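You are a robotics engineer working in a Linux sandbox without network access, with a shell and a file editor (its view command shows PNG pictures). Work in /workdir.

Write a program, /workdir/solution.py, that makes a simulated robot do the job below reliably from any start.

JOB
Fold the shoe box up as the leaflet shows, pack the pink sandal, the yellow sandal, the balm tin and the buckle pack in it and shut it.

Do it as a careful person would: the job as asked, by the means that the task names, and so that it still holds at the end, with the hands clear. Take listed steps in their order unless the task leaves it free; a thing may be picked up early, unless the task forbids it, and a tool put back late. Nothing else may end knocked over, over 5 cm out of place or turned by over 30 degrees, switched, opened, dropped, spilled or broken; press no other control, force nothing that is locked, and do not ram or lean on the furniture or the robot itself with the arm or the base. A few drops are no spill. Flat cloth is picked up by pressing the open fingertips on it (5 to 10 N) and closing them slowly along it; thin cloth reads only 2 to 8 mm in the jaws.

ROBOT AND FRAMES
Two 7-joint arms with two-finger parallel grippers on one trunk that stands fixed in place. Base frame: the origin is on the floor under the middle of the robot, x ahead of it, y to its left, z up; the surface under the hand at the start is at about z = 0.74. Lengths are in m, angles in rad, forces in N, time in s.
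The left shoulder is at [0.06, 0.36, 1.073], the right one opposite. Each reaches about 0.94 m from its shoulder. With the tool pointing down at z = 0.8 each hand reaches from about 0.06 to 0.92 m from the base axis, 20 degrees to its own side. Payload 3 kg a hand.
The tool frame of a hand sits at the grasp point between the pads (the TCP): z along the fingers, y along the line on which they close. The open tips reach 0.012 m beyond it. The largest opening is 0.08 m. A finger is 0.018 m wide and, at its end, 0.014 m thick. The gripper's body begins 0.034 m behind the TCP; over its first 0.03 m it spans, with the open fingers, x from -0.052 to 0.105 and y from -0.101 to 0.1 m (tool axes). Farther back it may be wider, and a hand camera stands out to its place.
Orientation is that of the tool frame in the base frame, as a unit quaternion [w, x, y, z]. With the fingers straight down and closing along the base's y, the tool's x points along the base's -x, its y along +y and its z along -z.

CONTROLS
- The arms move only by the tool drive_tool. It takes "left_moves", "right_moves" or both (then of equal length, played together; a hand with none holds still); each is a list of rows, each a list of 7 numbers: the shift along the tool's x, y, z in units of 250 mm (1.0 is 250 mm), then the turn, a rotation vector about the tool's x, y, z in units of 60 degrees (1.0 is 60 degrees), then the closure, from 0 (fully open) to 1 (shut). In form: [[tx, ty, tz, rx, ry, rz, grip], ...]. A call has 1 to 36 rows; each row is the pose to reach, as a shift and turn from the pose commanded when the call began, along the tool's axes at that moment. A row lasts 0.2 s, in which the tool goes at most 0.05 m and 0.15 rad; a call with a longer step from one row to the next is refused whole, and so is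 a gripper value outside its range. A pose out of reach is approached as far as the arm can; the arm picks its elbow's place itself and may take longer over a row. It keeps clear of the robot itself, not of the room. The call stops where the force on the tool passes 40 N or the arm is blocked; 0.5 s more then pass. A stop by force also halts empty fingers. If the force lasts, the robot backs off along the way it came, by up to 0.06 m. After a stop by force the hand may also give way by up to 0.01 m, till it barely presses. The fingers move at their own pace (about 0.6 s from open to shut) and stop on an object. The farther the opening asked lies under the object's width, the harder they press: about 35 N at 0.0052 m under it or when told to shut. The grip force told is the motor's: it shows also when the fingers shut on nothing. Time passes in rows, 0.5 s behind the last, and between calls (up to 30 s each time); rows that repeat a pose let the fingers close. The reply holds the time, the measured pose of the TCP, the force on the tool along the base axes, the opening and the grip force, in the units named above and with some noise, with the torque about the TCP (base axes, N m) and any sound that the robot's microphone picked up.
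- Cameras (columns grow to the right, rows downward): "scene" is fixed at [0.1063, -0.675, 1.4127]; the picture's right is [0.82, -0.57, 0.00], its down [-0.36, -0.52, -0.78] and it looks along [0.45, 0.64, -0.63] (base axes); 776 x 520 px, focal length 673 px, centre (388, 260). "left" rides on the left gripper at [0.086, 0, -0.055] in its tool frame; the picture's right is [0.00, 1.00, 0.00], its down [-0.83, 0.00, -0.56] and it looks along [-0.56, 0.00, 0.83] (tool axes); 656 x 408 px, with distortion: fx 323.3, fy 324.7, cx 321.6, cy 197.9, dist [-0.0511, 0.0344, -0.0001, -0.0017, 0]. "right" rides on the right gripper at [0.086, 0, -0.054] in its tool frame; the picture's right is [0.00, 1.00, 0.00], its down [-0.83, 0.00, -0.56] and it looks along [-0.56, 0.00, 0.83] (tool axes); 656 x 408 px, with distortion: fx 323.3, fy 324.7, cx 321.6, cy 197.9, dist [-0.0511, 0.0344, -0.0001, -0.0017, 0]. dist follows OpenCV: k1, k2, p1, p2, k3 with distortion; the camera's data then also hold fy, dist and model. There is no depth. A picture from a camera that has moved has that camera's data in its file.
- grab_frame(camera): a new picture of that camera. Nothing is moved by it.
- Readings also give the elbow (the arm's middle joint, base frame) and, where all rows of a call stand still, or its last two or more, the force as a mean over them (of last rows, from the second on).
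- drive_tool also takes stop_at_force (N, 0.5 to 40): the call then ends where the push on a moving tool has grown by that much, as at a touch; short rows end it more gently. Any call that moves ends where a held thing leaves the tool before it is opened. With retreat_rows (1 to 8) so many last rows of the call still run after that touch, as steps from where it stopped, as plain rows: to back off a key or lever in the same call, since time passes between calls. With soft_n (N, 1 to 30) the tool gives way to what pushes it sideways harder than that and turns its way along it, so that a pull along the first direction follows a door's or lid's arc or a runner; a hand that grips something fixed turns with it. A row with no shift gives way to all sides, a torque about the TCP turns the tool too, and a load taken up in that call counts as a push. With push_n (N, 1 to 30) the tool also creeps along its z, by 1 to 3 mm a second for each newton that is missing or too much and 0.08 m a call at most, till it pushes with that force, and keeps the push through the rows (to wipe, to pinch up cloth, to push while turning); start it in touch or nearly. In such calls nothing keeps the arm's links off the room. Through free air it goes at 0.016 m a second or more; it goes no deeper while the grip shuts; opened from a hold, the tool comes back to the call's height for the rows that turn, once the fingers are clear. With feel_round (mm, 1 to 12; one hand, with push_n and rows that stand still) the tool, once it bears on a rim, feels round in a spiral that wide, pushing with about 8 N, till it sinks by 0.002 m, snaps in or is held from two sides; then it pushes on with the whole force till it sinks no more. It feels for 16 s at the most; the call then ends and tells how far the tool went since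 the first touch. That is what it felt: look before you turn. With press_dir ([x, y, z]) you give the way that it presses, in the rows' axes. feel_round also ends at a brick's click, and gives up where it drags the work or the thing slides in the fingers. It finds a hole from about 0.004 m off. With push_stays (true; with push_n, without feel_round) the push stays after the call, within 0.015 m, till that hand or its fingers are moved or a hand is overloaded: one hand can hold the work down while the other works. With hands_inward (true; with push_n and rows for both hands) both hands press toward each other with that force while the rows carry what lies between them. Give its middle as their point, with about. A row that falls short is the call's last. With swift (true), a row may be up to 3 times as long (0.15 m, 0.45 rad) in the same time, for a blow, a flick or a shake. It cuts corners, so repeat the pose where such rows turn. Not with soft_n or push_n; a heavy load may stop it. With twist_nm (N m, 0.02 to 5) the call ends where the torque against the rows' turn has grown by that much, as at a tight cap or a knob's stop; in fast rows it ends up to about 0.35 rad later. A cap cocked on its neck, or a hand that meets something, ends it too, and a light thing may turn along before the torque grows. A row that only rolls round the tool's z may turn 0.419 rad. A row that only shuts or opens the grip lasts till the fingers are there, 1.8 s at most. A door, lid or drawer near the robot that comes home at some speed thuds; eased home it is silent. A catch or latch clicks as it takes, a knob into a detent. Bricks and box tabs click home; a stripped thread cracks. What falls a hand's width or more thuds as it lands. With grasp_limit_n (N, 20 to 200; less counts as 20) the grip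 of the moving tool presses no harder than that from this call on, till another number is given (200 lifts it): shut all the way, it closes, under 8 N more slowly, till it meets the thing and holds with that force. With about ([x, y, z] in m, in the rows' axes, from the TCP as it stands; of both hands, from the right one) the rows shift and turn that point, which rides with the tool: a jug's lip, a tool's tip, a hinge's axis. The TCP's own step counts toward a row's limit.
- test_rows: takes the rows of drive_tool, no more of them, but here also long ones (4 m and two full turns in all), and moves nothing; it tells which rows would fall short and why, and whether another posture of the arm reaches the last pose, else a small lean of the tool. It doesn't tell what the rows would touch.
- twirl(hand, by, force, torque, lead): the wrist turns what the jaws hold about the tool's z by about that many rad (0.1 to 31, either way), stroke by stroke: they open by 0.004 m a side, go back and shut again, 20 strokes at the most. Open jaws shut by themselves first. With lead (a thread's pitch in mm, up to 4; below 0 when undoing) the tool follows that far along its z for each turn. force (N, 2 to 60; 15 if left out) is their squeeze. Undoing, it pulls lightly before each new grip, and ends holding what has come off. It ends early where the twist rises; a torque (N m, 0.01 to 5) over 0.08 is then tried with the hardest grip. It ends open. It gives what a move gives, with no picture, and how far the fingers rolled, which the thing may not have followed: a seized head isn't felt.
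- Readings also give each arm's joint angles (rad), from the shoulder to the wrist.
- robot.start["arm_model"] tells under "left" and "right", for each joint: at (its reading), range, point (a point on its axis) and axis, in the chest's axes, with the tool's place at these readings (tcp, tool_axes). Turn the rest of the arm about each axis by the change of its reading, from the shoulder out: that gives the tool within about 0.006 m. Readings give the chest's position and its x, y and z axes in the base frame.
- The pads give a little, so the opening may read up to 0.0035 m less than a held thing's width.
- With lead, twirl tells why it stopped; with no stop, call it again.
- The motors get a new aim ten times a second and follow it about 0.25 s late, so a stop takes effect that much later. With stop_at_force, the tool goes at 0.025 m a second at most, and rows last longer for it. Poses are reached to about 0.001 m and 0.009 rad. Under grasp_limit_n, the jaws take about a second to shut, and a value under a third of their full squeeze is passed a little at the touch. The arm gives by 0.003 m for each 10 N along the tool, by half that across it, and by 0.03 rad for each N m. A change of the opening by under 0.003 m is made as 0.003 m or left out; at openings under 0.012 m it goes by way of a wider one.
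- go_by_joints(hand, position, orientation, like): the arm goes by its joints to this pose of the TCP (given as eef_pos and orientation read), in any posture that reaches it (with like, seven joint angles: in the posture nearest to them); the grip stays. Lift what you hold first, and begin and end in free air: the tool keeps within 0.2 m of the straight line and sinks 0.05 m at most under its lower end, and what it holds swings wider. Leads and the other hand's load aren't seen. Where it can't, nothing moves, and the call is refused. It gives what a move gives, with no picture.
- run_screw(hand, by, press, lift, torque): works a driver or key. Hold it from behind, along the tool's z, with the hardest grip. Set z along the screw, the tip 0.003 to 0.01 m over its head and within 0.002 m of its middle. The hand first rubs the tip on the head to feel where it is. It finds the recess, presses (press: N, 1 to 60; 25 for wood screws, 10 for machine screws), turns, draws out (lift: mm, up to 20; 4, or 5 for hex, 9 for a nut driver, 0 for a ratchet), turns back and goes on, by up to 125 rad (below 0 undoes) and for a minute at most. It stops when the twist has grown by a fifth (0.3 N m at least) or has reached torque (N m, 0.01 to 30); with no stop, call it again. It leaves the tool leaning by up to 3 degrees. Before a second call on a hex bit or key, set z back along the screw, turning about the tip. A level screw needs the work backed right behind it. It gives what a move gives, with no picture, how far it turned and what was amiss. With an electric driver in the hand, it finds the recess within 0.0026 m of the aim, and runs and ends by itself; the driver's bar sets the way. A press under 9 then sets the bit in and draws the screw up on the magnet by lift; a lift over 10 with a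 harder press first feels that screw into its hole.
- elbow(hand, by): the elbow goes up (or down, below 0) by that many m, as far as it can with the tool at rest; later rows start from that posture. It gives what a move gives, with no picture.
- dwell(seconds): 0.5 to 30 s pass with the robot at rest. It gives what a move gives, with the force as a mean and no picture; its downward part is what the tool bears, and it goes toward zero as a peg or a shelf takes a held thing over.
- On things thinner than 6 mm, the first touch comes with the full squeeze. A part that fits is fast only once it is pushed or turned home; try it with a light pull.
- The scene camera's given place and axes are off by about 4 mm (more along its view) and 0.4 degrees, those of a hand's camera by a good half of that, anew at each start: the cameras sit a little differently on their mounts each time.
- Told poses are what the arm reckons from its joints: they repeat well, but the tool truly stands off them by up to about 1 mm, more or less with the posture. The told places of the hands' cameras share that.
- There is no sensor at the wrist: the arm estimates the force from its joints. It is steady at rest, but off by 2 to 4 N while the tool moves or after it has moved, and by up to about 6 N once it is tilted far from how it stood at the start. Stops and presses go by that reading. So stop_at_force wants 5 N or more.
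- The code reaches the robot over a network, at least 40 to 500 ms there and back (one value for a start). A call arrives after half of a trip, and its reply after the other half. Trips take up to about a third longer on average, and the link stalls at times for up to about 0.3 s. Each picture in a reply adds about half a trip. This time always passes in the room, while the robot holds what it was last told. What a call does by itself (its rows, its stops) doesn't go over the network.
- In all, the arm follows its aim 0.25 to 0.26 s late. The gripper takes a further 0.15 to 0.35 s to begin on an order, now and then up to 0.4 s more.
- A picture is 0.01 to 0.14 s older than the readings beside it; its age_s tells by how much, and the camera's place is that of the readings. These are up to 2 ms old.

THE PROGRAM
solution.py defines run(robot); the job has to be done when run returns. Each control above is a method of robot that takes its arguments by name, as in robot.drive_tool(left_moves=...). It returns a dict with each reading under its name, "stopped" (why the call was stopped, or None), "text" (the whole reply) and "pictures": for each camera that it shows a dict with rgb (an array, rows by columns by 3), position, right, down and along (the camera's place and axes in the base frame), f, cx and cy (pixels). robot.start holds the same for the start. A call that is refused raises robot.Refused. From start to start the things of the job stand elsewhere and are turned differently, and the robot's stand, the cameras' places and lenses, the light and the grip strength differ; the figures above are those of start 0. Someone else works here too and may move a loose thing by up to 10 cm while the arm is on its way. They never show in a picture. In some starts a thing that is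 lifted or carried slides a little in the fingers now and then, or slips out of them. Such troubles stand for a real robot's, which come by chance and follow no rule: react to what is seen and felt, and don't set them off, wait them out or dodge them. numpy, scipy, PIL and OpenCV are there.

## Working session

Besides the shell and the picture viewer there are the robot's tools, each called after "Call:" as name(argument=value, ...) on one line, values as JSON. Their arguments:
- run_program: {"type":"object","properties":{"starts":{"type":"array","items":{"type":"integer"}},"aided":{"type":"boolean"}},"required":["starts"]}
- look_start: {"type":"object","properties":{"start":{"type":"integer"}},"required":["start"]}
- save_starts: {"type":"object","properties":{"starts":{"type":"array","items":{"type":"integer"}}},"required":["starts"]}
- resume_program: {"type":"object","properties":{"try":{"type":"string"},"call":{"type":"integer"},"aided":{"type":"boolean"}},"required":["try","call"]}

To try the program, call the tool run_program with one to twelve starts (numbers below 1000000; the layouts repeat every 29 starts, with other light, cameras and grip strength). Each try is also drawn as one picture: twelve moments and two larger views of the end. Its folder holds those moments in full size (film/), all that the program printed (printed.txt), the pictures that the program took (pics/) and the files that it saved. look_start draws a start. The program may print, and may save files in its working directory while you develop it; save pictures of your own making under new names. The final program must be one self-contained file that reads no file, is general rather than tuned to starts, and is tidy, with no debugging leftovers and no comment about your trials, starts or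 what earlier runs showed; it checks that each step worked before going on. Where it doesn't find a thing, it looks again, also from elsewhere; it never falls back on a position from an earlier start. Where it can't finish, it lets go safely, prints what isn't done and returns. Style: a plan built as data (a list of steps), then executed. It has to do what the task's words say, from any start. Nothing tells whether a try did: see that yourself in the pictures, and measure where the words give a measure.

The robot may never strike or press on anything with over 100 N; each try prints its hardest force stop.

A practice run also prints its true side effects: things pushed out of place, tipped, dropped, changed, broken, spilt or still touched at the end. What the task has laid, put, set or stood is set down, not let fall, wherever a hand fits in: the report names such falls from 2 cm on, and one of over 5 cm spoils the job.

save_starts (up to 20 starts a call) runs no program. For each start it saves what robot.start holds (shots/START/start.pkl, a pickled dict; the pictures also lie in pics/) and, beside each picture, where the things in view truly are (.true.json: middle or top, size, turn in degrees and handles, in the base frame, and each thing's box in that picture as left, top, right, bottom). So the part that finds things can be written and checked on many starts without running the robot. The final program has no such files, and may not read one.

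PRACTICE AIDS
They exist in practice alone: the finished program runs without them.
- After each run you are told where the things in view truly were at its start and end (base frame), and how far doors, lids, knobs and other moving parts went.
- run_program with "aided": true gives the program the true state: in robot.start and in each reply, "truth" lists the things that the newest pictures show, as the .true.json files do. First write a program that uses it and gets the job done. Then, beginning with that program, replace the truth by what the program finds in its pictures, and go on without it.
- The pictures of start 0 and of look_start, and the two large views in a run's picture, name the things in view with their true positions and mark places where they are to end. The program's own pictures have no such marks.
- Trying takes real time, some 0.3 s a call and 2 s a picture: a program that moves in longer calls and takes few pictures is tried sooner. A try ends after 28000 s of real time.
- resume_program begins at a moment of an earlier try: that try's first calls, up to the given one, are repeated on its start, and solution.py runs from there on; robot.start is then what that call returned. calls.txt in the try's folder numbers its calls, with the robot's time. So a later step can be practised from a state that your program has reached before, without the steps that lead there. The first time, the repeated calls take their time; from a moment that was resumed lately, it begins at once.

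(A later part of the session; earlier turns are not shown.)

Call:
run_program(starts=[0,5,10,21,13,27,15,2], aided=true)

```text
start 0: the program ran to its end; ended at 767 s after 383 calls; force stops 1, the hardest at 40 N; side effects: none; picture: runs/074_start0/film.png
truly, at the start (base frame, m): shoe box middle [0.447, 0.064, 0.741], turned 169.0 degrees; pink sandal middle [0.397, 0.386, 0.76], turned -42.0 degrees; shoe box inside top [0.446, 0.062, 0.743], turned 169.0 degrees; yellow sandal middle [0.722, -0.261, 0.76], turned -149.0 degrees; balm tin middle [0.563, 0.371, 0.75], turned 171.0 degrees; buckle pack middle [0.401, -0.319, 0.751], turned -111.0 degrees; shoe box left lid wing middle [0.523, -0.166, 0.741], turned to 0.0 degrees (shut 90.0, open 0.0); shoe box left back ear middle [0.554, -0.065, 0.741], turned to 0.0 degrees (shut 90.0, open 0.0); box leaflet middle [0.723, 0.062, 0.873], turned -89.0 degrees; shoe box inner wall middle [0.479, 0.222, 0.741], turned to -0.0 degrees (shut 90.0, open 0.0); shoe box wall top middle [0.473, 0.196, 0.741], turned to -0.0 degrees (shut 90.0, open 0.0); shoe box front wall middle [0.468, 0.168, 0.741], turned to -0.0 degrees (shut 90.0, open 0.0); shoe box left side middle [0.575, 0.038, 0.741], turned to 0.0 degrees (shut 90.0, open 0.0); shoe box left front ear middle [0.596, 0.143, 0.741], turned to -0.0 degrees (shut 90.0, open 0.0); shoe box right front ear middle [0.34, 0.196, 0.741], turned to -0.0 degrees (shut 90.0, open 0.0); shoe box lid middle [0.406, -0.139, 0.741], turned to 0.0 degrees (shut 90.0, open 0.0)
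truly, at the end (base frame, m): shoe box middle [0.422, 0.078, 0.742], turned 180.0 degrees; pink sandal middle [0.399, 0.413, 0.76], turned 1.0 degrees; shoe box inside top [0.422, 0.076, 0.743], turned 180.0 degrees; yellow sandal middle [0.722, -0.261, 0.76], turned -149.0 degrees; balm tin middle [0.563, 0.371, 0.75], turned 171.0 degrees; buckle pack middle [0.344, -0.364, 0.751], turned -90.0 degrees; shoe box inner wall middle [0.422, 0.209, 0.782], turned to 43.7 degrees (shut 90.0, open 0.0); shoe box lid middle [0.421, -0.13, 0.741], turned to 0.1 degrees (shut 90.0, open 0.0); shoe box wall top middle [0.422, 0.209, 0.756], turned to 38.5 degrees (shut 90.0, open 0.0); shoe box lid flap middle [0.421, -0.226, 0.742], turned to 0.1 degrees (shut 90.0, open 0.0); shoe box front wall middle [0.422, 0.183, 0.747], turned to 13.5 degrees (shut 90.0, open 0.0); shoe box left front ear middle [0.506, 0.16, 0.772], turned to 80.9 degrees (shut 90.0, open 0.0); shoe box right front ear middle [0.344, 0.162, 0.766], turned to 79.3 degrees (shut 90.0, open 0.0); shoe box left lid wing middle [0.542, -0.133, 0.742], turned to 0.2 degrees (shut 90.0, open 0.0); shoe box right lid wing middle [0.3, -0.132, 0.742], turned to 0.2 degrees (shut 90.0, open 0.0); shoe box back wall middle [0.421, -0.029, 0.742], turned to -0.1 degrees (shut 90.0, open 0.0)
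truly, parts that move: shoe box left lid wing turns from 90 (shut) to 0 (open) degrees: 0 at the start, 0 to 0.2 on the way, 0.2 at the end; shoe box left back ear turns from 90 (shut) to 0 (open) degrees: 0 at the start, -48.1 to 152 on the way, 88.5 at the end; shoe box inner wall turns from 90 (shut) to 0 (open) degrees: -0 at the start, -0 to 99 on the way, 43.7 at the end; shoe box wall top turns from 90 (shut) to 0 (open) degrees: -0 at the start, -0.1 to 95.4 on the way, 38.5 at the end; shoe box front wall turns from 90 (shut) to 0 (open) degrees: -0 at the start, -0.2 to 89.4 on the way, 13.5 at the end; shoe box left side turns from 90 (shut) to 0 (open) degrees: 0 at the start, 0 to 153.4 on the way, 87.7 at the end; shoe box left front ear turns from 90 (shut) to 0 (open) degrees: -0 at the start, -47.7 to 140.2 on the way, 80.9 at the end; shoe box right front ear turns from 90 (shut) to 0 (open) degrees: -0 at the start, -68.9 to 137.3 on the way, 79.3 at the end
FAILED in step 14, 5 troubles, 803s real

start 5: the program ran to its end; ended at 1005 s after 463 calls; force stops 4, the hardest at 42 N; side effects: none; picture: runs/074_start5/film.png
truly, at the start (base frame, m): shoe box middle [0.437, 0.092, 0.741], turned 151.0 degrees; pink sandal middle [0.351, 0.378, 0.76], turned 91.0 degrees; shoe box inside top [0.436, 0.09, 0.743], turned 151.0 degrees; yellow sandal middle [0.302, -0.383, 0.76], turned 53.0 degrees; balm tin middle [0.429, 0.372, 0.75], turned 76.0 degrees; buckle pack middle [0.476, -0.248, 0.751], turned -82.0 degrees; box leaflet middle [0.771, -0.071, 0.873], turned -98.0 degrees; shoe box left back ear middle [0.501, -0.064, 0.741], turned to 0.0 degrees (shut 90.0, open 0.0); shoe box inner wall middle [0.514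, 0.234, 0.741], turned to -0.0 degrees (shut 90.0, open 0.0); shoe box left lid wing middle [0.442, -0.151, 0.741], turned to 0.0 degrees (shut 90.0, open 0.0); shoe box wall top middle [0.501, 0.21, 0.741], turned to -0.0 degrees (shut 90.0, open 0.0); shoe box left side middle [0.552, 0.029, 0.741], turned to 0.0 degrees (shut 90.0, open 0.0); shoe box front wall middle [0.488, 0.185, 0.741], turned to -0.0 degrees (shut 90.0, open 0.0); shoe box left front ear middle [0.603, 0.123, 0.741], turned to -0.0 degrees (shut 90.0, open 0.0); shoe box right front ear middle [0.373, 0.249, 0.741], turned to -0.0 degrees (shut 90.0, open 0.0); shoe box back wall middle [0.386, -0.001, 0.741], turned to -0.0 degrees (shut 90.0, open 0.0)
truly, at the end (base frame, m): shoe box middle [0.475, 0.077, 0.742], turned 176.0 degrees; pink sandal middle [0.351, 0.378, 0.76], turned 91.0 degrees; shoe box inside top [0.475, 0.076, 0.743], turned 176.0 degrees; yellow sandal middle [0.302, -0.383, 0.76], turned 53.0 degrees; balm tin middle [0.429, 0.372, 0.75], turned 76.0 degrees; shoe box wall top middle [0.48, 0.156, 0.791], turned to 85.0 degrees (shut 90.0, open 0.0); shoe box front wall middle [0.48, 0.159, 0.766], turned to 89.4 degrees (shut 90.0, open 0.0); shoe box inner wall middle [0.48, 0.152, 0.767], turned to 94.1 degrees (shut 90.0, open 0.0); shoe box lid flap middle [0.456, -0.226, 0.742], turned to 0.0 degrees (shut 90.0, open 0.0); shoe box lid middle [0.462, -0.13, 0.741], turned to 0.0 degrees (shut 90.0, open 0.0); shoe box right front ear middle [0.403, 0.16, 0.766], turned to 89.6 degrees (shut 90.0, open 0.0); shoe box left front ear middle [0.557, 0.151, 0.766], turned to 89.6 degrees (shut 90.0, open 0.0); shoe box right lid wing middle [0.363, -0.127, 0.76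], turned to 98.4 degrees (shut 90.0, open 0.0); shoe box left lid wing middle [0.583, -0.14, 0.742], turned to 0.1 degrees (shut 90.0, open 0.0); shoe box right side middle [0.369, 0.084, 0.766], turned to 90.2 degrees (shut 90.0, open 0.0); shoe box back wall middle [0.469, -0.029, 0.742], turned to -0.0 degrees (shut 90.0, open 0.0)
truly, parts that move: shoe box left back ear turns from 90 (shut) to 0 (open) degrees: 0 at the start, -45.6 to 147.9 on the way, 86.9 at the end; shoe box inner wall turns from 90 (shut) to 0 (open) degrees: -0 at the start, -0 to 108.9 on the way, 94.1 at the end; shoe box left lid wing turns from 90 (shut) to 0 (open) degrees: 0 at the start, 0 to 0.1 on the way, 0.1 at the end; shoe box wall top turns from 90 (shut) to 0 (open) degrees: -0 at the start, -0.1 to 98.1 on the way, 85 at the end; shoe box left side turns from 90 (shut) to 0 (open) degrees: 0 at the start, 0 to 152.7 on the way, 90.1 at the end; shoe box front wall turns from 90 (shut) to 0 (open) degrees: -0 at the start, -0 to 90.5 on the way, 89.4 at the end; shoe box left front ear turns from 90 (shut) to 0 (open) degrees: -0 at the start, -45.2 to 143 on the way, 89.6 at the end; shoe box right front ear turns from 90 (shut) to 0 (open) degrees: -0 at the start, -68.6 to 142 on the way, 89.6 at the end
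FAILED in step 18, 12 troubles, 997s real

start 10: the program ran to its end; ended at 756 s after 423 calls; force stops 1, the hardest at 41 N; side effects: none; picture: runs/074_start10/film.png
truly, at the start (base frame, m): shoe box middle [0.586, 0.103, 0.741], turned 156.0 degrees; pink sandal middle [0.843, 0.347, 0.76], turned -110.0 degrees; shoe box inside top [0.585, 0.102, 0.743], turned 156.0 degrees; yellow sandal middle [0.531, -0.304, 0.76], turned -78.0 degrees; balm tin middle [0.609, 0.344, 0.75], turned 147.0 degrees; buckle pack middle [0.729, -0.2, 0.751], turned -45.0 degrees; shoe box right front ear middle [0.51, 0.255, 0.741], turned to -0.0 degrees (shut 90.0, open 0.0); shoe box right side middle [0.466, 0.157, 0.741], turned to 0.0 degrees (shut 90.0, open 0.0); shoe box front wall middle [0.629, 0.2, 0.741], turned to -0.0 degrees (shut 90.0, open 0.0); shoe box wall top middle [0.641, 0.226, 0.741], turned to -0.0 degrees (shut 90.0, open 0.0); shoe box inner wall middle [0.652, 0.251, 0.741], turned to -0.0 degrees (shut 90.0, open 0.0); shoe box right back ear middle [0.423, 0.06, 0.741], turned to 0.0 degrees (shut 90.0, open 0.0); shoe box left lid wing middle [0.611, -0.138, 0.741], turned to 0.0 degrees (shut 90.0, open 0.0); shoe box left back ear middle [0.663, -0.047, 0.741], turned to 0.0 degrees (shut 90.0, open 0.0); shoe box back wall middle [0.543, 0.006, 0.741], turned to -0.0 degrees (shut 90.0, open 0.0); shoe box left front ear middle [0.749, 0.148, 0.741], turned to -0.0 degrees (shut 90.0, open 0.0)
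truly, at the end (base frame, m): shoe box middle [0.598, 0.102, 0.742], turned 177.0 degrees; pink sandal middle [0.843, 0.347, 0.76], turned -110.0 degrees; shoe box inside top [0.598, 0.101, 0.743], turned 177.0 degrees; yellow sandal middle [0.512, -0.388, 0.76], turned -78.0 degrees; buckle pack middle [0.753, -0.256, 0.751], turned -44.0 degrees; shoe box inner wall middle [0.605, 0.252, 0.774], turned to 28.8 degrees (shut 90.0, open 0.0); shoe box lid middle [0.588, -0.105, 0.741], turned to 0.5 degrees (shut 90.0, open 0.0); shoe box wall top middle [0.604, 0.235, 0.753], turned to 13.5 degrees (shut 90.0, open 0.0); shoe box lid flap middle [0.584, -0.201, 0.742], turned to 0.3 degrees (shut 90.0, open 0.0); shoe box front wall middle [0.603, 0.208, 0.747], turned to 12.4 degrees (shut 90.0, open 0.0); shoe box right front ear middle [0.521, 0.189, 0.769], turned to 79.9 degrees (shut 90.0, open 0.0); shoe box left front ear middle [0.682, 0.182, 0.769], turned to 80.7 degrees (shut 90.0, open 0.0); shoe box left lid wing middle [0.709, -0.113, 0.742], turned to 0.1 degrees (shut 90.0, open 0.0); shoe box right lid wing middle [0.467, -0.102, 0.742], turned to 0.1 degrees (shut 90.0, open 0.0); shoe box back wall middle [0.593, -0.004, 0.742], turned to -0.7 degrees (shut 90.0, open 0.0); shoe box left back ear middle [0.676, 0.018, 0.77], turned to 84.2 degrees (shut 90.0, open 0.0)
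truly, parts that move: shoe box right front ear turns from 90 (shut) to 0 (open) degrees: -0 at the start, -64.2 to 138.4 on the way, 79.9 at the end; shoe box right side turns from 90 (shut) to 0 (open) degrees: 0 at the start, 0 to 158.1 on the way, 84.2 at the end; shoe box front wall turns from 90 (shut) to 0 (open) degrees: -0 at the start, -0.1 to 91.6 on the way, 12.4 at the end; shoe box wall top turns from 90 (shut) to 0 (open) degrees: -0 at the start, -0.1 to 55.9 on the way, 13.5 at the end; shoe box inner wall turns from 90 (shut) to 0 (open) degrees: -0 at the start, -0 to 71.7 on the way, 28.8 at the end; shoe box right back ear turns from 90 (shut) to 0 (open) degrees: 0 at the start, -64.6 to 149.9 on the way, 88 at the end; shoe box left lid wing turns from 90 (shut) to 0 (open) degrees: 0 at the start, 0 to 0.1 on the way, 0.1 at the end; shoe box left back ear turns from 90 (shut) to 0 (open) degrees: 0 at the start, -30.7 to 146.4 on the way, 84.2 at the end
FAILED in step 14, 6 troubles, 806s real

start 21: the program ran to its end; ended at 707 s after 357 calls; force stops 5, the hardest at 40 N; side effects: bx box lid is still touched; picture: runs/074_start21/film.png
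truly, at the start (base frame, m): shoe box middle [0.343, 0.026, 0.741], turned -176.0 degrees; pink sandal middle [0.406, 0.333, 0.76], turned 70.0 degrees; shoe box inside top [0.343, 0.024, 0.743], turned -176.0 degrees; yellow sandal middle [0.489, -0.4, 0.76], turned 79.0 degrees; balm tin middle [0.612, 0.285, 0.75], turned -44.0 degrees; buckle pack middle [0.389, -0.369, 0.751], turned 1.0 degrees; shoe box left lid wing middle [0.478, -0.176, 0.741], turned to 0.0 degrees (shut 90.0, open 0.0); shoe box left back ear middle [0.481, -0.07, 0.741], turned to 0.0 degrees (shut 90.0, open 0.0); box leaflet middle [0.683, -0.011, 0.873], turned -101.0 degrees; shoe box lid flap middle [0.364, -0.277, 0.741], turned to 0.0 degrees (shut 90.0, open 0.0); shoe box lid middle [0.357, -0.181, 0.741], turned to 0.0 degrees (shut 90.0, open 0.0); shoe box left front ear middle [0.467, 0.142, 0.741], turned to -0.0 degrees (shut 90.0, open 0.0); shoe box back wall middle [0.351, -0.08, 0.741], turned to -0.0 degrees (shut 90.0, open 0.0); shoe box left side middle [0.474, 0.035, 0.741], turned to 0.0 degrees (shut 90.0, open 0.0); shoe box right lid wing middle [0.237, -0.192, 0.741], turned to 0.0 degrees (shut 90.0, open 0.0); guide pin middle [0.517, -0.565, 0.782], turned -90.0 degrees
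truly, at the end (base frame, m): shoe box middle [0.343, 0.095, 0.751], turned 156.0 degrees; pink sandal middle [0.463, 0.34, 0.76], turned 91.0 degrees; shoe box inside top [0.343, 0.093, 0.752], turned 156.0 degrees; yellow sandal middle [0.489, -0.4, 0.76], turned 79.0 degrees; balm tin middle [0.612, 0.285, 0.75], turned -44.0 degrees; buckle pack middle [0.393, -0.424, 0.751], turned 1.0 degrees; shoe box inner wall middle [0.39, 0.2, 0.779], turned to 57.5 degrees (shut 90.0, open 0.0); shoe box wall top middle [0.395, 0.213, 0.757], turned to 56.4 degrees (shut 90.0, open 0.0); shoe box lid middle [0.261, -0.091, 0.742], turned to 21.7 degrees (shut 90.0, open 0.0); shoe box lid flap middle [0.222, -0.18, 0.742], turned to 1.3 degrees (shut 90.0, open 0.0); shoe box front wall middle [0.385, 0.191, 0.748], turned to 21.2 degrees (shut 90.0, open 0.0); shoe box left front ear middle [0.45, 0.141, 0.767], turned to 79.8 degrees (shut 90.0, open 0.0); shoe box right front ear middle [0.306, 0.205, 0.767], turned to 80.3 degrees (shut 90.0, open 0.0); shoe box right lid wing middle [0.149, -0.046, 0.742], turned to 0.4 degrees (shut 90.0, open 0.0); shoe box back wall middle [0.301, 0.0, 0.75], turned to -28.0 degrees (shut 90.0, open 0.0); shoe box left lid wing middle [0.371, -0.143, 0.742], turned to 0.3 degrees (shut 90.0, open 0.0)
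truly, parts that move: shoe box left lid wing turns from 90 (shut) to 0 (open) degrees: 0 at the start, 0 to 0.3 on the way, 0.3 at the end; shoe box left back ear turns from 90 (shut) to 0 (open) degrees: 0 at the start, -61.1 to 151 on the way, 88.1 at the end; shoe box lid flap turns from 90 (shut) to 0 (open) degrees: 0 at the start, 0 to 3.1 on the way, 1.3 at the end; shoe box lid turns from 90 (shut) to 0 (open) degrees: 0 at the start, 0 to 53.4 on the way, 21.7 at the end; shoe box left front ear turns from 90 (shut) to 0 (open) degrees: -0 at the start, -60.7 to 138 on the way, 79.8 at the end; shoe box back wall turns from 90 (shut) to 0 (open) degrees: -0 at the start, -67.4 to 1.1 on the way, -28 at the end; shoe box left side turns from 90 (shut) to 0 (open) degrees: 0 at the start, 0 to 157.2 on the way, 88.5 at the end; shoe box right lid wing turns from 90 (shut) to 0 (open) degrees: 0 at the start, 0 to 0.4 on the way, 0.4 at the end
FAILED in step 14, 8 troubles, 767s real

start 13: the program ran to its end; ended at 570 s after 285 calls; force stops 3, the hardest at 42 N; side effects: none; picture: runs/074_start13/film.png
truly, at the start (base frame, m): shoe box middle [0.667, 0.134, 0.741], turned 167.0 degrees; pink sandal middle [0.505, 0.386, 0.76], turned -158.0 degrees; shoe box inside top [0.666, 0.132, 0.743], turned 167.0 degrees; yellow sandal middle [0.644, -0.375, 0.76], turned -31.0 degrees; balm tin middle [0.67, 0.388, 0.75], turned 43.0 degrees; buckle pack middle [0.773, -0.283, 0.751], turned 179.0 degrees; shoe box right front ear middle [0.563, 0.267, 0.741], turned to -0.0 degrees (shut 90.0, open 0.0); shoe box right side middle [0.539, 0.163, 0.741], turned to 0.0 degrees (shut 90.0, open 0.0); shoe box lid flap middle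 [0.6, -0.163, 0.741], turned to 0.0 degrees (shut 90.0, open 0.0); shoe box right lid wing middle [0.502, -0.045, 0.741], turned to 0.0 degrees (shut 90.0, open 0.0); shoe box right back ear middle [0.516, 0.06, 0.741], turned to 0.0 degrees (shut 90.0, open 0.0); shoe box front wall middle [0.69, 0.237, 0.741], turned to -0.0 degrees (shut 90.0, open 0.0); shoe box wall top middle [0.696, 0.265, 0.741], turned to -0.0 degrees (shut 90.0, open 0.0); shoe box lid middle [0.621, -0.068, 0.741], turned to 0.0 degrees (shut 90.0, open 0.0); shoe box inner wall middle [0.702, 0.291, 0.741], turned to -0.0 degrees (shut 90.0, open 0.0); shoe box back wall middle [0.643, 0.03, 0.741], turned to -0.0 degrees (shut 90.0, open 0.0)
truly, at the end (base frame, m): shoe box middle [0.592, 0.13, 0.743], turned 144.0 degrees; pink sandal middle [0.505, 0.386, 0.76], turned -158.0 degrees; shoe box inside top [0.591, 0.129, 0.744], turned 144.0 degrees; yellow sandal middle [0.641, -0.423, 0.76], turned 1.0 degrees; balm tin middle [0.643, 0.424, 0.75], turned 43.0 degrees; buckle pack middle [0.773, -0.283, 0.751], turned 179.0 degrees; shoe box inner wall middle [0.671, 0.236, 0.785], turned to 64.3 degrees (shut 90.0, open 0.0); shoe box wall top middle [0.67, 0.235, 0.759], turned to 9.9 degrees (shut 90.0, open 0.0); shoe box lid middle [0.47, -0.037, 0.742], turned to 2.8 degrees (shut 90.0, open 0.0); shoe box lid flap middle [0.412, -0.115, 0.743], turned to 1.1 degrees (shut 90.0, open 0.0); shoe box front wall middle [0.654, 0.214, 0.75], turned to 20.1 degrees (shut 90.0, open 0.0); shoe box left front ear middle [0.705, 0.15, 0.767], turned to 81.8 degrees (shut 90.0, open 0.0); shoe box right front ear middle [0.578, 0.243, 0.767], turned to 81.3 degrees (shut 90.0, open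 0.0); shoe box right lid wing middle [0.37, 0.032, 0.742], turned to 0.1 degrees (shut 90.0, open 0.0); shoe box left lid wing middle [0.565, -0.111, 0.742], turned to 0.4 degrees (shut 90.0, open 0.0); shoe box back wall middle [0.529, 0.044, 0.743], turned to -3.2 degrees (shut 90.0, open 0.0)
truly, parts that move: shoe box right front ear turns from 90 (shut) to 0 (open) degrees: -0 at the start, -58.9 to 140.8 on the way, 81.3 at the end; shoe box right side turns from 90 (shut) to 0 (open) degrees: 0 at the start, 0 to 156.5 on the way, 87.8 at the end; shoe box lid flap turns from 90 (shut) to 0 (open) degrees: 0 at the start, 0 to 2 on the way, 1.1 at the end; shoe box right lid wing turns from 90 (shut) to 0 (open) degrees: 0 at the start, 0 to 0.1 on the way, 0.1 at the end; shoe box right back ear turns from 90 (shut) to 0 (open) degrees: 0 at the start, -59.3 to 151.2 on the way, 87.7 at the end; shoe box front wall turns from 90 (shut) to 0 (open) degrees: -0 at the start, -0.1 to 90.6 on the way, 20.1 at the end; shoe box wall top turns from 90 (shut) to 0 (open) degrees: -0 at the start, -0.1 to 72.3 on the way, 9.9 at the end; shoe box lid turns from 90 (shut) to 0 (open) degrees: 0 at the start, -0.1 to 22.8 on the way, 2.8 at the end
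FAILED in step 14, 4 troubles, 619s real

start 27: the program ran to its end; ended at 616 s after 306 calls; force stops 2, the hardest at 40 N; side effects: none; picture: runs/074_start27/film.png
truly, at the start (base frame, m): shoe box middle [0.646, 0.015, 0.741], turned 143.0 degrees; pink sandal middle [0.52, 0.363, 0.76], turned 106.0 degrees; shoe box inside top [0.645, 0.013, 0.743], turned 143.0 degrees; yellow sandal middle [0.549, -0.391, 0.76], turned -172.0 degrees; balm tin middle [0.659, 0.323, 0.75], turned -150.0 degrees; buckle pack middle [0.847, -0.217, 0.751], turned 47.0 degrees; shoe box lid middle [0.521, -0.151, 0.741], turned to -0.0 degrees (shut 90.0, open 0.0); shoe box lid flap middle [0.463, -0.228, 0.741], turned to 0.0 degrees (shut 90.0, open 0.0); shoe box right front ear middle [0.606, 0.179, 0.741], turned to -0.0 degrees (shut 90.0, open 0.0); shoe box left lid wing middle [0.616, -0.226, 0.741], turned to 0.0 degrees (shut 90.0, open 0.0); shoe box back wall middle [0.582, -0.07, 0.741], turned to -0.0 degrees (shut 90.0, open 0.0); shoe box right lid wing middle [0.423, -0.081, 0.741], turned to 0.0 degrees (shut 90.0, open 0.0); shoe box inner wall middle [0.744, 0.143, 0.741], turned to -0.0 degrees (shut 90.0, open 0.0); shoe box wall top middle [0.727, 0.122, 0.741], turned to -0.0 degrees (shut 90.0, open 0.0); shoe box front wall middle [0.71, 0.099, 0.741], turned to -0.0 degrees (shut 90.0, open 0.0); shoe box left back ear middle [0.687, -0.149, 0.741], turned to 0.0 degrees (shut 90.0, open 0.0)
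truly, at the end (base frame, m): shoe box middle [0.633, 0.091, 0.742], turned 175.0 degrees; pink sandal middle [0.52, 0.363, 0.76], turned 106.0 degrees; shoe box inside top [0.632, 0.09, 0.743], turned 175.0 degrees; yellow sandal middle [0.549, -0.391, 0.76], turned -172.0 degrees; balm tin middle [0.705, 0.364, 0.75], turned -150.0 degrees; buckle pack middle [0.847, -0.217, 0.751], turned 47.0 degrees; shoe box inner wall middle [0.645, 0.221, 0.781], turned to 48.4 degrees (shut 90.0, open 0.0); shoe box lid middle [0.613, -0.115, 0.741], turned to 0.2 degrees (shut 90.0, open 0.0); shoe box wall top middle [0.645, 0.223, 0.755], turned to 37.6 degrees (shut 90.0, open 0.0); shoe box lid flap middle [0.604, -0.211, 0.742], turned to 1.3 degrees (shut 90.0, open 0.0); shoe box front wall middle [0.642, 0.197, 0.747], turned to 12.8 degrees (shut 90.0, open 0.0); shoe box left lid wing middle [0.733, -0.129, 0.742], turned to 0.2 degrees (shut 90.0, open 0.0); shoe box left front ear middle [0.725, 0.166, 0.772], turned to 80.4 degrees (shut 90.0, open 0.0); shoe box back wall middle [0.623, -0.014, 0.742], turned to -0.2 degrees (shut 90.0, open 0.0); shoe box right lid wing middle [0.493, -0.107, 0.742], turned to 0.2 degrees (shut 90.0, open 0.0); shoe box right front ear middle [0.563, 0.181, 0.766], turned to 81.4 degrees (shut 90.0, open 0.0)
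truly, parts that move: shoe box lid turns from 90 (shut) to 0 (open) degrees: -0 at the start, -0.2 to 11.4 on the way, 0.2 at the end; shoe box lid flap turns from 90 (shut) to 0 (open) degrees: 0 at the start, 0 to 2.6 on the way, 1.3 at the end; shoe box right front ear turns from 90 (shut) to 0 (open) degrees: -0 at the start, -60.8 to 140.9 on the way, 81.4 at the end; shoe box left lid wing turns from 90 (shut) to 0 (open) degrees: 0 at the start, 0 to 0.2 on the way, 0.2 at the end; shoe box back wall turns from 90 (shut) to 0 (open) degrees: -0 at the start, -7.6 to 5.6 on the way, -0.2 at the end; shoe box right lid wing turns from 90 (shut) to 0 (open) degrees: 0 at the start, 0 to 0.2 on the way, 0.2 at the end; shoe box inner wall turns from 90 (shut) to 0 (open) degrees: -0 at the start, -0 to 103.2 on the way, 48.4 at the end; shoe box wall top turns from 90 (shut) to 0 (open) degrees: -0 at the start, -0.1 to 88.3 on the way, 37.6 at the end
FAILED in step 14, 4 troubles, 686s real

start 15: the program ran to its end; ended at 259 s after 140 calls; force stops 1, the hardest at 40 N; side effects: none; picture: runs/074_start15/film.png
truly, at the start (base frame, m): shoe box middle [0.431, 0.125, 0.741], turned -149.0 degrees; pink sandal middle [0.334, 0.388, 0.76], turned 12.0 degrees; shoe box inside top [0.432, 0.124, 0.743], turned -149.0 degrees; yellow sandal middle [0.358, -0.315, 0.76], turned -106.0 degrees; balm tin middle [0.576, 0.348, 0.75], turned 38.0 degrees; buckle pack middle [0.565, -0.357, 0.751], turned -54.0 degrees; shoe box left front ear middle [0.488, 0.285, 0.741], turned to -0.0 degrees (shut 90.0, open 0.0); shoe box left side middle [0.543, 0.193, 0.741], turned to 0.0 degrees (shut 90.0, open 0.0); shoe box lid flap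 middle [0.589, -0.135, 0.741], turned to 0.0 degrees (shut 90.0, open 0.0); box leaflet middle [0.79, 0.112, 0.873], turned -84.0 degrees; shoe box left back ear middle [0.598, 0.103, 0.741], turned to 0.0 degrees (shut 90.0, open 0.0); shoe box lid middle [0.539, -0.052, 0.741], turned to 0.0 degrees (shut 90.0, open 0.0); shoe box front wall middle [0.376, 0.216, 0.741], turned to -0.0 degrees (shut 90.0, open 0.0); shoe box wall top middle [0.362, 0.24, 0.741], turned to -0.0 degrees (shut 90.0, open 0.0); shoe box inner wall middle [0.347, 0.263, 0.741], turned to -0.0 degrees (shut 90.0, open 0.0); shoe box right lid wing middle [0.437, -0.118, 0.741], turned to 0.0 degrees (shut 90.0, open 0.0)
truly, at the end (base frame, m): shoe box middle [0.48, 0.083, 0.742], turned 174.0 degrees; pink sandal middle [0.334, 0.388, 0.76], turned 12.0 degrees; shoe box inside top [0.48, 0.082, 0.743], turned 174.0 degrees; yellow sandal middle [0.345, -0.327, 0.76], turned -89.0 degrees; shoe box inner wall middle [0.498, 0.244, 0.742], turned to -0.0 degrees (shut 90.0, open 0.0); shoe box lid flap middle [0.448, -0.219, 0.742], turned to 0.0 degrees (shut 90.0, open 0.0); shoe box wall top middle [0.495, 0.217, 0.742], turned to -0.1 degrees (shut 90.0, open 0.0); shoe box front wall middle [0.492, 0.189, 0.742], turned to 0.0 degrees (shut 90.0, open 0.0); shoe box lid middle [0.458, -0.123, 0.741], turned to -0.0 degrees (shut 90.0, open 0.0); shoe box right front ear middle [0.362, 0.204, 0.742], turned to 0.0 degrees (shut 90.0, open 0.0); shoe box right lid wing middle [0.338, -0.113, 0.742], turned to 0.0 degrees (shut 90.0, open 0.0); shoe box left front ear middle [0.622, 0.176, 0.742], turned to 0.0 degrees (shut 90.0, open 0.0); shoe box left lid wing middle [0.578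, -0.139, 0.742], turned to 0.0 degrees (shut 90.0, open 0.0); shoe box back wall middle [0.469, -0.022, 0.742], turned to -0.0 degrees (shut 90.0, open 0.0); shoe box right side middle [0.35, 0.097, 0.742], turned to 1.9 degrees (shut 90.0, open 0.0); shoe box left side middle [0.611, 0.069, 0.742], turned to 0.0 degrees (shut 90.0, open 0.0)
truly, parts that move: shoe box left front ear turns from 90 (shut) to 0 (open) degrees: -0 at the start, -0 to -0 on the way, 0 at the end; shoe box left side turns from 90 (shut) to 0 (open) degrees: 0 at the start, 0 to 0 on the way, 0 at the end; shoe box lid flap turns from 90 (shut) to 0 (open) degrees: 0 at the start, 0 to 0 on the way, 0 at the end; shoe box left back ear turns from 90 (shut) to 0 (open) degrees: 0 at the start, 0 to 0.2 on the way, 0.2 at the end; shoe box lid turns from 90 (shut) to 0 (open) degrees: 0 at the start, 0 to 0.2 on the way, -0 at the end; shoe box front wall turns from 90 (shut) to 0 (open) degrees: -0 at the start, -0 to 0.1 on the way, 0 at the end; shoe box wall top turns from 90 (shut) to 0 (open) degrees: -0 at the start, -0.1 to -0 on the way, -0.1 at the end; shoe box inner wall turns from 90 (shut) to 0 (open) degrees: -0 at the start, -0 to -0 on the way, -0 at the end
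FAILED in step 3, 4 troubles, 260s real

start 2: the program ran to its end; ended at 1058 s after 501 calls; force stops 1, the hardest at 40 N; side effects: none; picture: runs/074_start2/film.png
truly, at the start (base frame, m): shoe box middle [0.572, -0.012, 0.741], turned 173.0 degrees; pink sandal middle [0.549, 0.382, 0.76], turned -152.0 degrees; shoe box inside top [0.571, -0.014, 0.743], turned 173.0 degrees; yellow sandal middle [0.466, -0.42, 0.76], turned -12.0 degrees; balm tin middle [0.464, 0.259, 0.75], turned -119.0 degrees; buckle pack middle [0.705, -0.372, 0.751], turned 122.0 degrees; shoe box lid middle [0.546, -0.218, 0.741], turned to 0.0 degrees (shut 90.0, open 0.0); shoe box lid flap middle [0.533, -0.314, 0.741], turned to 0.0 degrees (shut 90.0, open 0.0); shoe box left lid wing middle [0.665, -0.236, 0.741], turned to 0.0 degrees (shut 90.0, open 0.0); shoe box right lid wing middle [0.425, -0.206, 0.741], turned to 0.0 degrees (shut 90.0, open 0.0); shoe box back wall middle [0.558, -0.118, 0.741], turned to -0.0 degrees (shut 90.0, open 0.0); shoe box right front ear middle [0.455, 0.111, 0.741], turned to -0.0 degrees (shut 90.0, open 0.0); shoe box inner wall middle [0.592, 0.148, 0.741], turned to -0.0 degrees (shut 90.0, open 0.0); shoe box wall top middle [0.588, 0.121, 0.741], turned to -0.0 degrees (shut 90.0, open 0.0); shoe box front wall middle [0.585, 0.093, 0.741], turned to -0.0 degrees (shut 90.0, open 0.0); shoe box left back ear middle [0.688, -0.134, 0.741], turned to 0.0 degrees (shut 90.0, open 0.0)
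truly, at the end (base frame, m): shoe box middle [0.536, 0.073, 0.741], turned 180.0 degrees; shoe box wall top middle [0.536, 0.151, 0.791], turned to 81.7 degrees (shut 90.0, open 0.0); shoe box lid flap middle [0.536, 0.143, 0.778], turned to 89.2 degrees (shut 90.0, open 0.0); shoe box front wall middle [0.536, 0.154, 0.766], turned to 89.5 degrees (shut 90.0, open 0.0); shoe box inner wall middle [0.536, 0.147, 0.767], turned to 97.4 degrees (shut 90.0, open 0.0); shoe box lid middle [0.536, 0.065, 0.794], turned to 89.8 degrees (shut 90.0, open 0.0); shoe box left lid wing middle [0.635, 0.069, 0.776], turned to 99.2 degrees (shut 90.0, open 0.0); shoe box right lid wing middle [0.437, 0.069, 0.776], turned to 97.5 degrees (shut 90.0, open 0.0); shoe box left side middle [0.643, 0.072, 0.766], turned to 89.9 degrees (shut 90.0, open 0.0); shoe box right side middle [0.43, 0.073, 0.766], turned to 90.0 degrees (shut 90.0, open 0.0); shoe box back wall middle [0.536, -0.01, 0.766], turned to 87.2 degrees (shut 90.0, open 0.0); box leaflet middle [0.904, -0.103, 0.873], turned -88.0 degrees
truly, parts that move: shoe box lid turns from 90 (shut) to 0 (open) degrees: 0 at the start, -0.3 to 89.8 on the way, 89.8 at the end; shoe box lid flap turns from 90 (shut) to 0 (open) degrees: 0 at the start, 0 to 109.6 on the way, 89.2 at the end; shoe box left lid wing turns from 90 (shut) to 0 (open) degrees: 0 at the start, 0 to 166.8 on the way, 99.2 at the end; shoe box right lid wing turns from 90 (shut) to 0 (open) degrees: 0 at the start, 0 to 163.4 on the way, 97.5 at the end; shoe box back wall turns from 90 (shut) to 0 (open) degrees: -0 at the start, -6.9 to 90.5 on the way, 87.2 at the end; shoe box right front ear turns from 90 (shut) to 0 (open) degrees: -0 at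 the start, -63.3 to 140.3 on the way, 89.6 at the end; shoe box inner wall turns from 90 (shut) to 0 (open) degrees: -0 at the start, -0 to 110.3 on the way, 97.4 at the end; shoe box wall top turns from 90 (shut) to 0 (open) degrees: -0 at the start, -0.1 to 96.6 on the way, 81.7 at the end
END in step 28, 3 troubles, 1203s real
```

```bash
cd /workdir && cat > tmp/sum.sh <<'EOF'
#!/bin/bash
# sum.sh n : troubles of the last n runs
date; for d in $(ls -dt /workdir/runs/*/ | head -${1:-1} | sort); do echo "== $(basename $d) $(cat $d/printed.txt | tail -1)"; awk '/^[0-9]+ @/{s=$1" "$2} /^>>|^ +!|box \[|Error/{print "  ["s"] "$0}' $d/notes.txt | grep -v -E "heard|touch|push grew" | cut -c1-${2:-170} | head -${3:-14}; done
EOF
chmod +x tmp/sum.sh; tmp/sum.sh 8
```

```text
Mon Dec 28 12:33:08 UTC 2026
== 074_start0 FAILED in step 14, 5 troubles, 803s real
  [0 @0]    box [446.7  64.4 -11.4] work [420.  80.   0.] edge 248 margin 2
  [3 @49] >> prise up the near side: the near side stays flat
  [9 @204]    ! 210 raise_elbow:713 right hand out of reach, approached as far as the arm can: row 1
  [11 @232]    ! 238 raise_elbow:713 left hand out of reach, approached as far as the arm can: row 1
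  [14 @282]    ! 283 lock_tabs:1155 stopped in row 3 (left hand): the held thing left the tool; the commanded pose is now the measured one
  [14 @282] >> press its tabs into the slots: stopped in row 3 (left hand): the held thing left the tool; the commanded pose is now the measured one
  [14 @282]    ! 289 raise_elbow:713 left hand out of reach, approached as far as the arm can: row 1
  [14 @282] >> press its tabs into the slots: the tabs have not clicked home
  [14 @282]    ! 366 lock_tabs:1162 stopped in row 5 (left hand): the held thing left the tool; the commanded pose is now the measured one
  [14 @282] >> press its tabs into the slots: stopped in row 5 (left hand): the held thing left the tool; the commanded pose is now the measured one
  [14 @282]    ! 379 lock_tabs:1155 stopped in row 2 (left hand): the force on the tool passed its limit at 40 N (the readings are from after the stop); the commanded pos
  [14 @282] >> press its tabs into the slots: stopped in row 2 (left hand): the force on the tool passed its limit at 40 N (the readings are from after the stop); the com
== 074_start10 FAILED in step 14, 6 troubles, 806s real
  [0 @0]    box [585.6 102.5 -24. ] work [584.  80.   0.] edge 400 margin 14
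  [3 @60] >> prise up the near side: the near side stays flat
  [9 @168]    ! 174 raise_elbow:713 right hand out of reach, approached as far as the arm can: row 1
  [11 @196]    ! 202 raise_elbow:713 left hand out of reach, approached as far as the arm can: row 1
  [13 @237]    ! 246 roll_front:1142 stopped in row 2 (left hand): the force on the tool passed its limit at 41 N (the readings are from after the stop); the commanded po
  [13 @237] >> roll the inner wall in: stopped in row 2 (left hand): the force on the tool passed its limit at 41 N (the readings are from after the stop); the commanded 
  [14 @257] >> press its tabs into the slots: the tabs have not clicked home
  [14 @257] >> press its tabs into the slots: the tabs have not clicked home
  [14 @257] >> press its tabs into the slots: the tabs have not clicked home
  [14 @257] >> press its tabs into the slots: the tabs have not clicked home
== 074_start13 FAILED in step 14, 4 troubles, 619s real
  [0 @0]    box [667.  133.7 -12.9] work [632.  72.   0.] edge 448 margin 14
  [9 @136]    ! 142 raise_elbow:713 right hand out of reach, approached as far as the arm can: row 1
  [11 @164]    ! 170 raise_elbow:713 left hand out of reach, approached as far as the arm can: row 1
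  [14 @214]    ! 215 lock_tabs:1155 stopped in row 3 (left hand): the held thing left the tool; the commanded pose is now the measured one
  [14 @214] >> press its tabs into the slots: stopped in row 3 (left hand): the held thing left the tool; the commanded pose is now the measured one
  [14 @214]    ! 258 lock_tabs:1167 stopped in row 8 (left hand): the force on the tool passed its limit at 42 N (the readings are from after the stop); the commanded pos
  [14 @214] >> press its tabs into the slots: stopped in row 8 (left hand): the force on the tool passed its limit at 42 N (the readings are from after the stop); the com
  [14 @214]    ! 259 withdraw:862 stopped in row 3 (left hand): the held thing left the tool; the commanded pose is now the measured one
  [14 @214]    ! 269 lock_tabs:1155 stopped in row 2 (right hand): the force on the tool passed its limit at 40 N (the readings are from after the stop); the commanded po
  [14 @214] >> press its tabs into the slots: stopped in row 2 (right hand): the force on the tool passed its limit at 40 N (the readings are from after the stop); the co
  [14 @214]    ! 281 lock_tabs:1155 stopped in row 2 (right hand): the force on the tool passed its limit at 40 N (the readings are from after the stop); the commanded po
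  [14 @214] >> press its tabs into the slots: stopped in row 2 (right hand): the force on the tool passed its limit at 40 N (the readings are from after the stop); the co
== 074_start15 FAILED in step 3, 4 troubles, 260s real
  [0 @0]    box [430.9 124.6  31.2] work [472.  80.  -4.] edge 248 margin 13
  [3 @25] >> prise up the near side: the near side stays flat
  [3 @25] >> prise up the near side: the near side stays flat
  [3 @25] >> prise up the near side: the near side stays flat
  [3 @25]    ! 137 lift_edge:1026 stopped in row 12 (left hand): the force on the tool passed its limit at 40 N (the readings are from after the stop); the commanded pose
  [3 @25] >> prise up the near side: stopped in row 12 (left hand): the force on the tool passed its limit at 40 N (the readings are from after the stop); the commanded p
== 074_start2 END in step 28, 3 troubles, 1203s real
  [0 @0]    box [571.2 -13.5  -7.3] work [532.  80.   0.] edge 348 margin 14
  [9 @138]    ! 144 raise_elbow:713 right hand out of reach, approached as far as the arm can: row 1
  [11 @166]    ! 172 raise_elbow:713 left hand out of reach, approached as far as the arm can: row 1
  [16 @230]    ! 236 raise_elbow:713 right hand out of reach, approached as far as the arm can: row 1
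  [16 @230] >> prise up the near wing: the near wing stays flat
  [20 @316] >> prise up the flap: the flap stays flat
  [26 @424]    ! 437 set_down:1403 stopped in row 1 (left hand): the force on the tool passed its limit at 40 N (the readings are from after the stop); the commanded pose
  [26 @424] >> pack the balm tin: stopped in row 1 (left hand): the force on the tool passed its limit at 40 N (the readings are from after the stop); the commanded pose 
== 074_start21 FAILED in step 14, 8 troubles, 767s real
  [0 @0]    box [342.6  26.2   4. ] work [370.  64.  -2.] edge 198 margin 4
  [3 @49]    ! 59 lift_edge:1026 stopped in row 13 (left hand): the force on the tool passed its limit at 40 N (the readings are from after the stop); the commanded pose 
  [3 @49] >> prise up the near side: stopped in row 13 (left hand): the force on the tool passed its limit at 40 N (the readings are from after the stop); the commanded p
  [3 @49]    ! 69 lift_edge:1026 stopped in row 14 (right hand): the force on the tool passed its limit at 40 N (the readings are from after the stop); the commanded pose
  [3 @49] >> prise up the near side: stopped in row 14 (right hand): the force on the tool passed its limit at 40 N (the readings are from after the stop); the commanded 
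  [4 @90]    ! 98 lift_edge:1026 stopped in row 13 (right hand): the force on the tool passed its limit at 40 N (the readings are from after the stop); the commanded pose
  [4 @90] >> prise up the far side: stopped in row 13 (right hand): the force on the tool passed its limit at 40 N (the readings are from after the stop); the commanded p
  [4 @90]    ! 110 lift_edge:1029 stopped in row 2 (right hand): the force on the tool passed its limit at 40 N (the readings are from after the stop); the commanded pose
  [4 @90] >> prise up the far side: stopped in row 2 (right hand): the force on the tool passed its limit at 40 N (the readings are from after the stop); the commanded po
  [8 @184]    ! 187 raise_elbow:713 left hand out of reach, approached as far as the arm can: row 1
  [9 @197]    ! 203 raise_elbow:713 right hand out of reach, approached as far as the arm can: row 1
  [10 @213]    ! 218 raise_elbow:713 right hand out of reach, approached as far as the arm can: row 1
  [11 @228]    ! 231 raise_elbow:713 left hand out of reach, approached as far as the arm can: row 1
  [12 @248]    ! 253 raise_elbow:713 left hand out of reach, approached as far as the arm can: row 1
== 074_start27 FAILED in step 14, 4 troubles, 686s real
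  [0 @0]    box [645.9  14.  -37. ] work [632.  80.   2.] edge 448 margin 12
  [9 @125]    ! 131 raise_elbow:713 right hand out of reach, approached as far as the arm can: row 1
  [11 @153]    ! 159 raise_elbow:713 left hand out of reach, approached as far as the arm can: row 1
  [14 @203]    ! 204 lock_tabs:1155 stopped in row 3 (left hand): the force on the tool passed its limit at 40 N (the readings are from after the stop); the commanded pos
  [14 @203] >> press its tabs into the slots: stopped in row 3 (left hand): the force on the tool passed its limit at 40 N (the readings are from after the stop); the com
  [14 @203] >> press its tabs into the slots: the tabs have not clicked home
  [14 @203]    ! 289 lock_tabs:1167 stopped in row 2 (left hand): the held thing left the tool; the commanded pose is now the measured one
  [14 @203] >> press its tabs into the slots: the tabs have not clicked home
  [14 @203]    ! 302 lock_tabs:1155 stopped in row 2 (right hand): the force on the tool passed its limit at 40 N (the readings are from after the stop); the commanded po
  [14 @203] >> press its tabs into the slots: stopped in row 2 (right hand): the force on the tool passed its limit at 40 N (the readings are from after the stop); the co
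== 074_start5 FAILED in step 18, 12 troubles, 997s real
  [0 @0]    box [436.3  90.9 -28.7] work [474.  80.  -6.] edge 250 margin 16
  [2 @22]    ! 31 square_up:992 stopped in row 20 (right hand): the force on the tool passed its limit at 40 N (the readings are from after the stop); the commanded pose 
  [2 @22] >> square the blank up: stopped in row 20 (right hand): the force on the tool passed its limit at 40 N (the readings are from after the stop); the commanded pos
  [2 @22]    ! 41 square_up:992 stopped in row 4 (right hand): the force on the tool passed its limit at 40 N (the readings are from after the stop); the commanded pose i
  [2 @22] >> square the blank up: stopped in row 4 (right hand): the force on the tool passed its limit at 40 N (the readings are from after the stop); the commanded pose
  [3 @58] >> prise up the near side: the near side stays flat
  [3 @58] >> prise up the near side: the near side stays flat
  [3 @58] >> prise up the near side: the near side stays flat
  [6 @184]    ! 191 swing:1065 stopped in row 21 (left hand): the force on the tool passed its limit at 40 N (the readings are from after the stop); the commanded pose is
  [6 @184] >> stand the near side up: the near side does not stand
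  [6 @184]    ! 204 swing:1065 stopped in row 14 (left hand): the force on the tool passed its limit at 42 N (the readings are from after the stop); the commanded pose is
  [6 @184] >> stand the near side up: the near side does not stand
  [9 @275]    ! 281 raise_elbow:713 right hand out of reach, approached as far as the arm can: row 1
  [11 @303]    ! 309 raise_elbow:713 left hand out of reach, approached as far as the arm can: row 1
```

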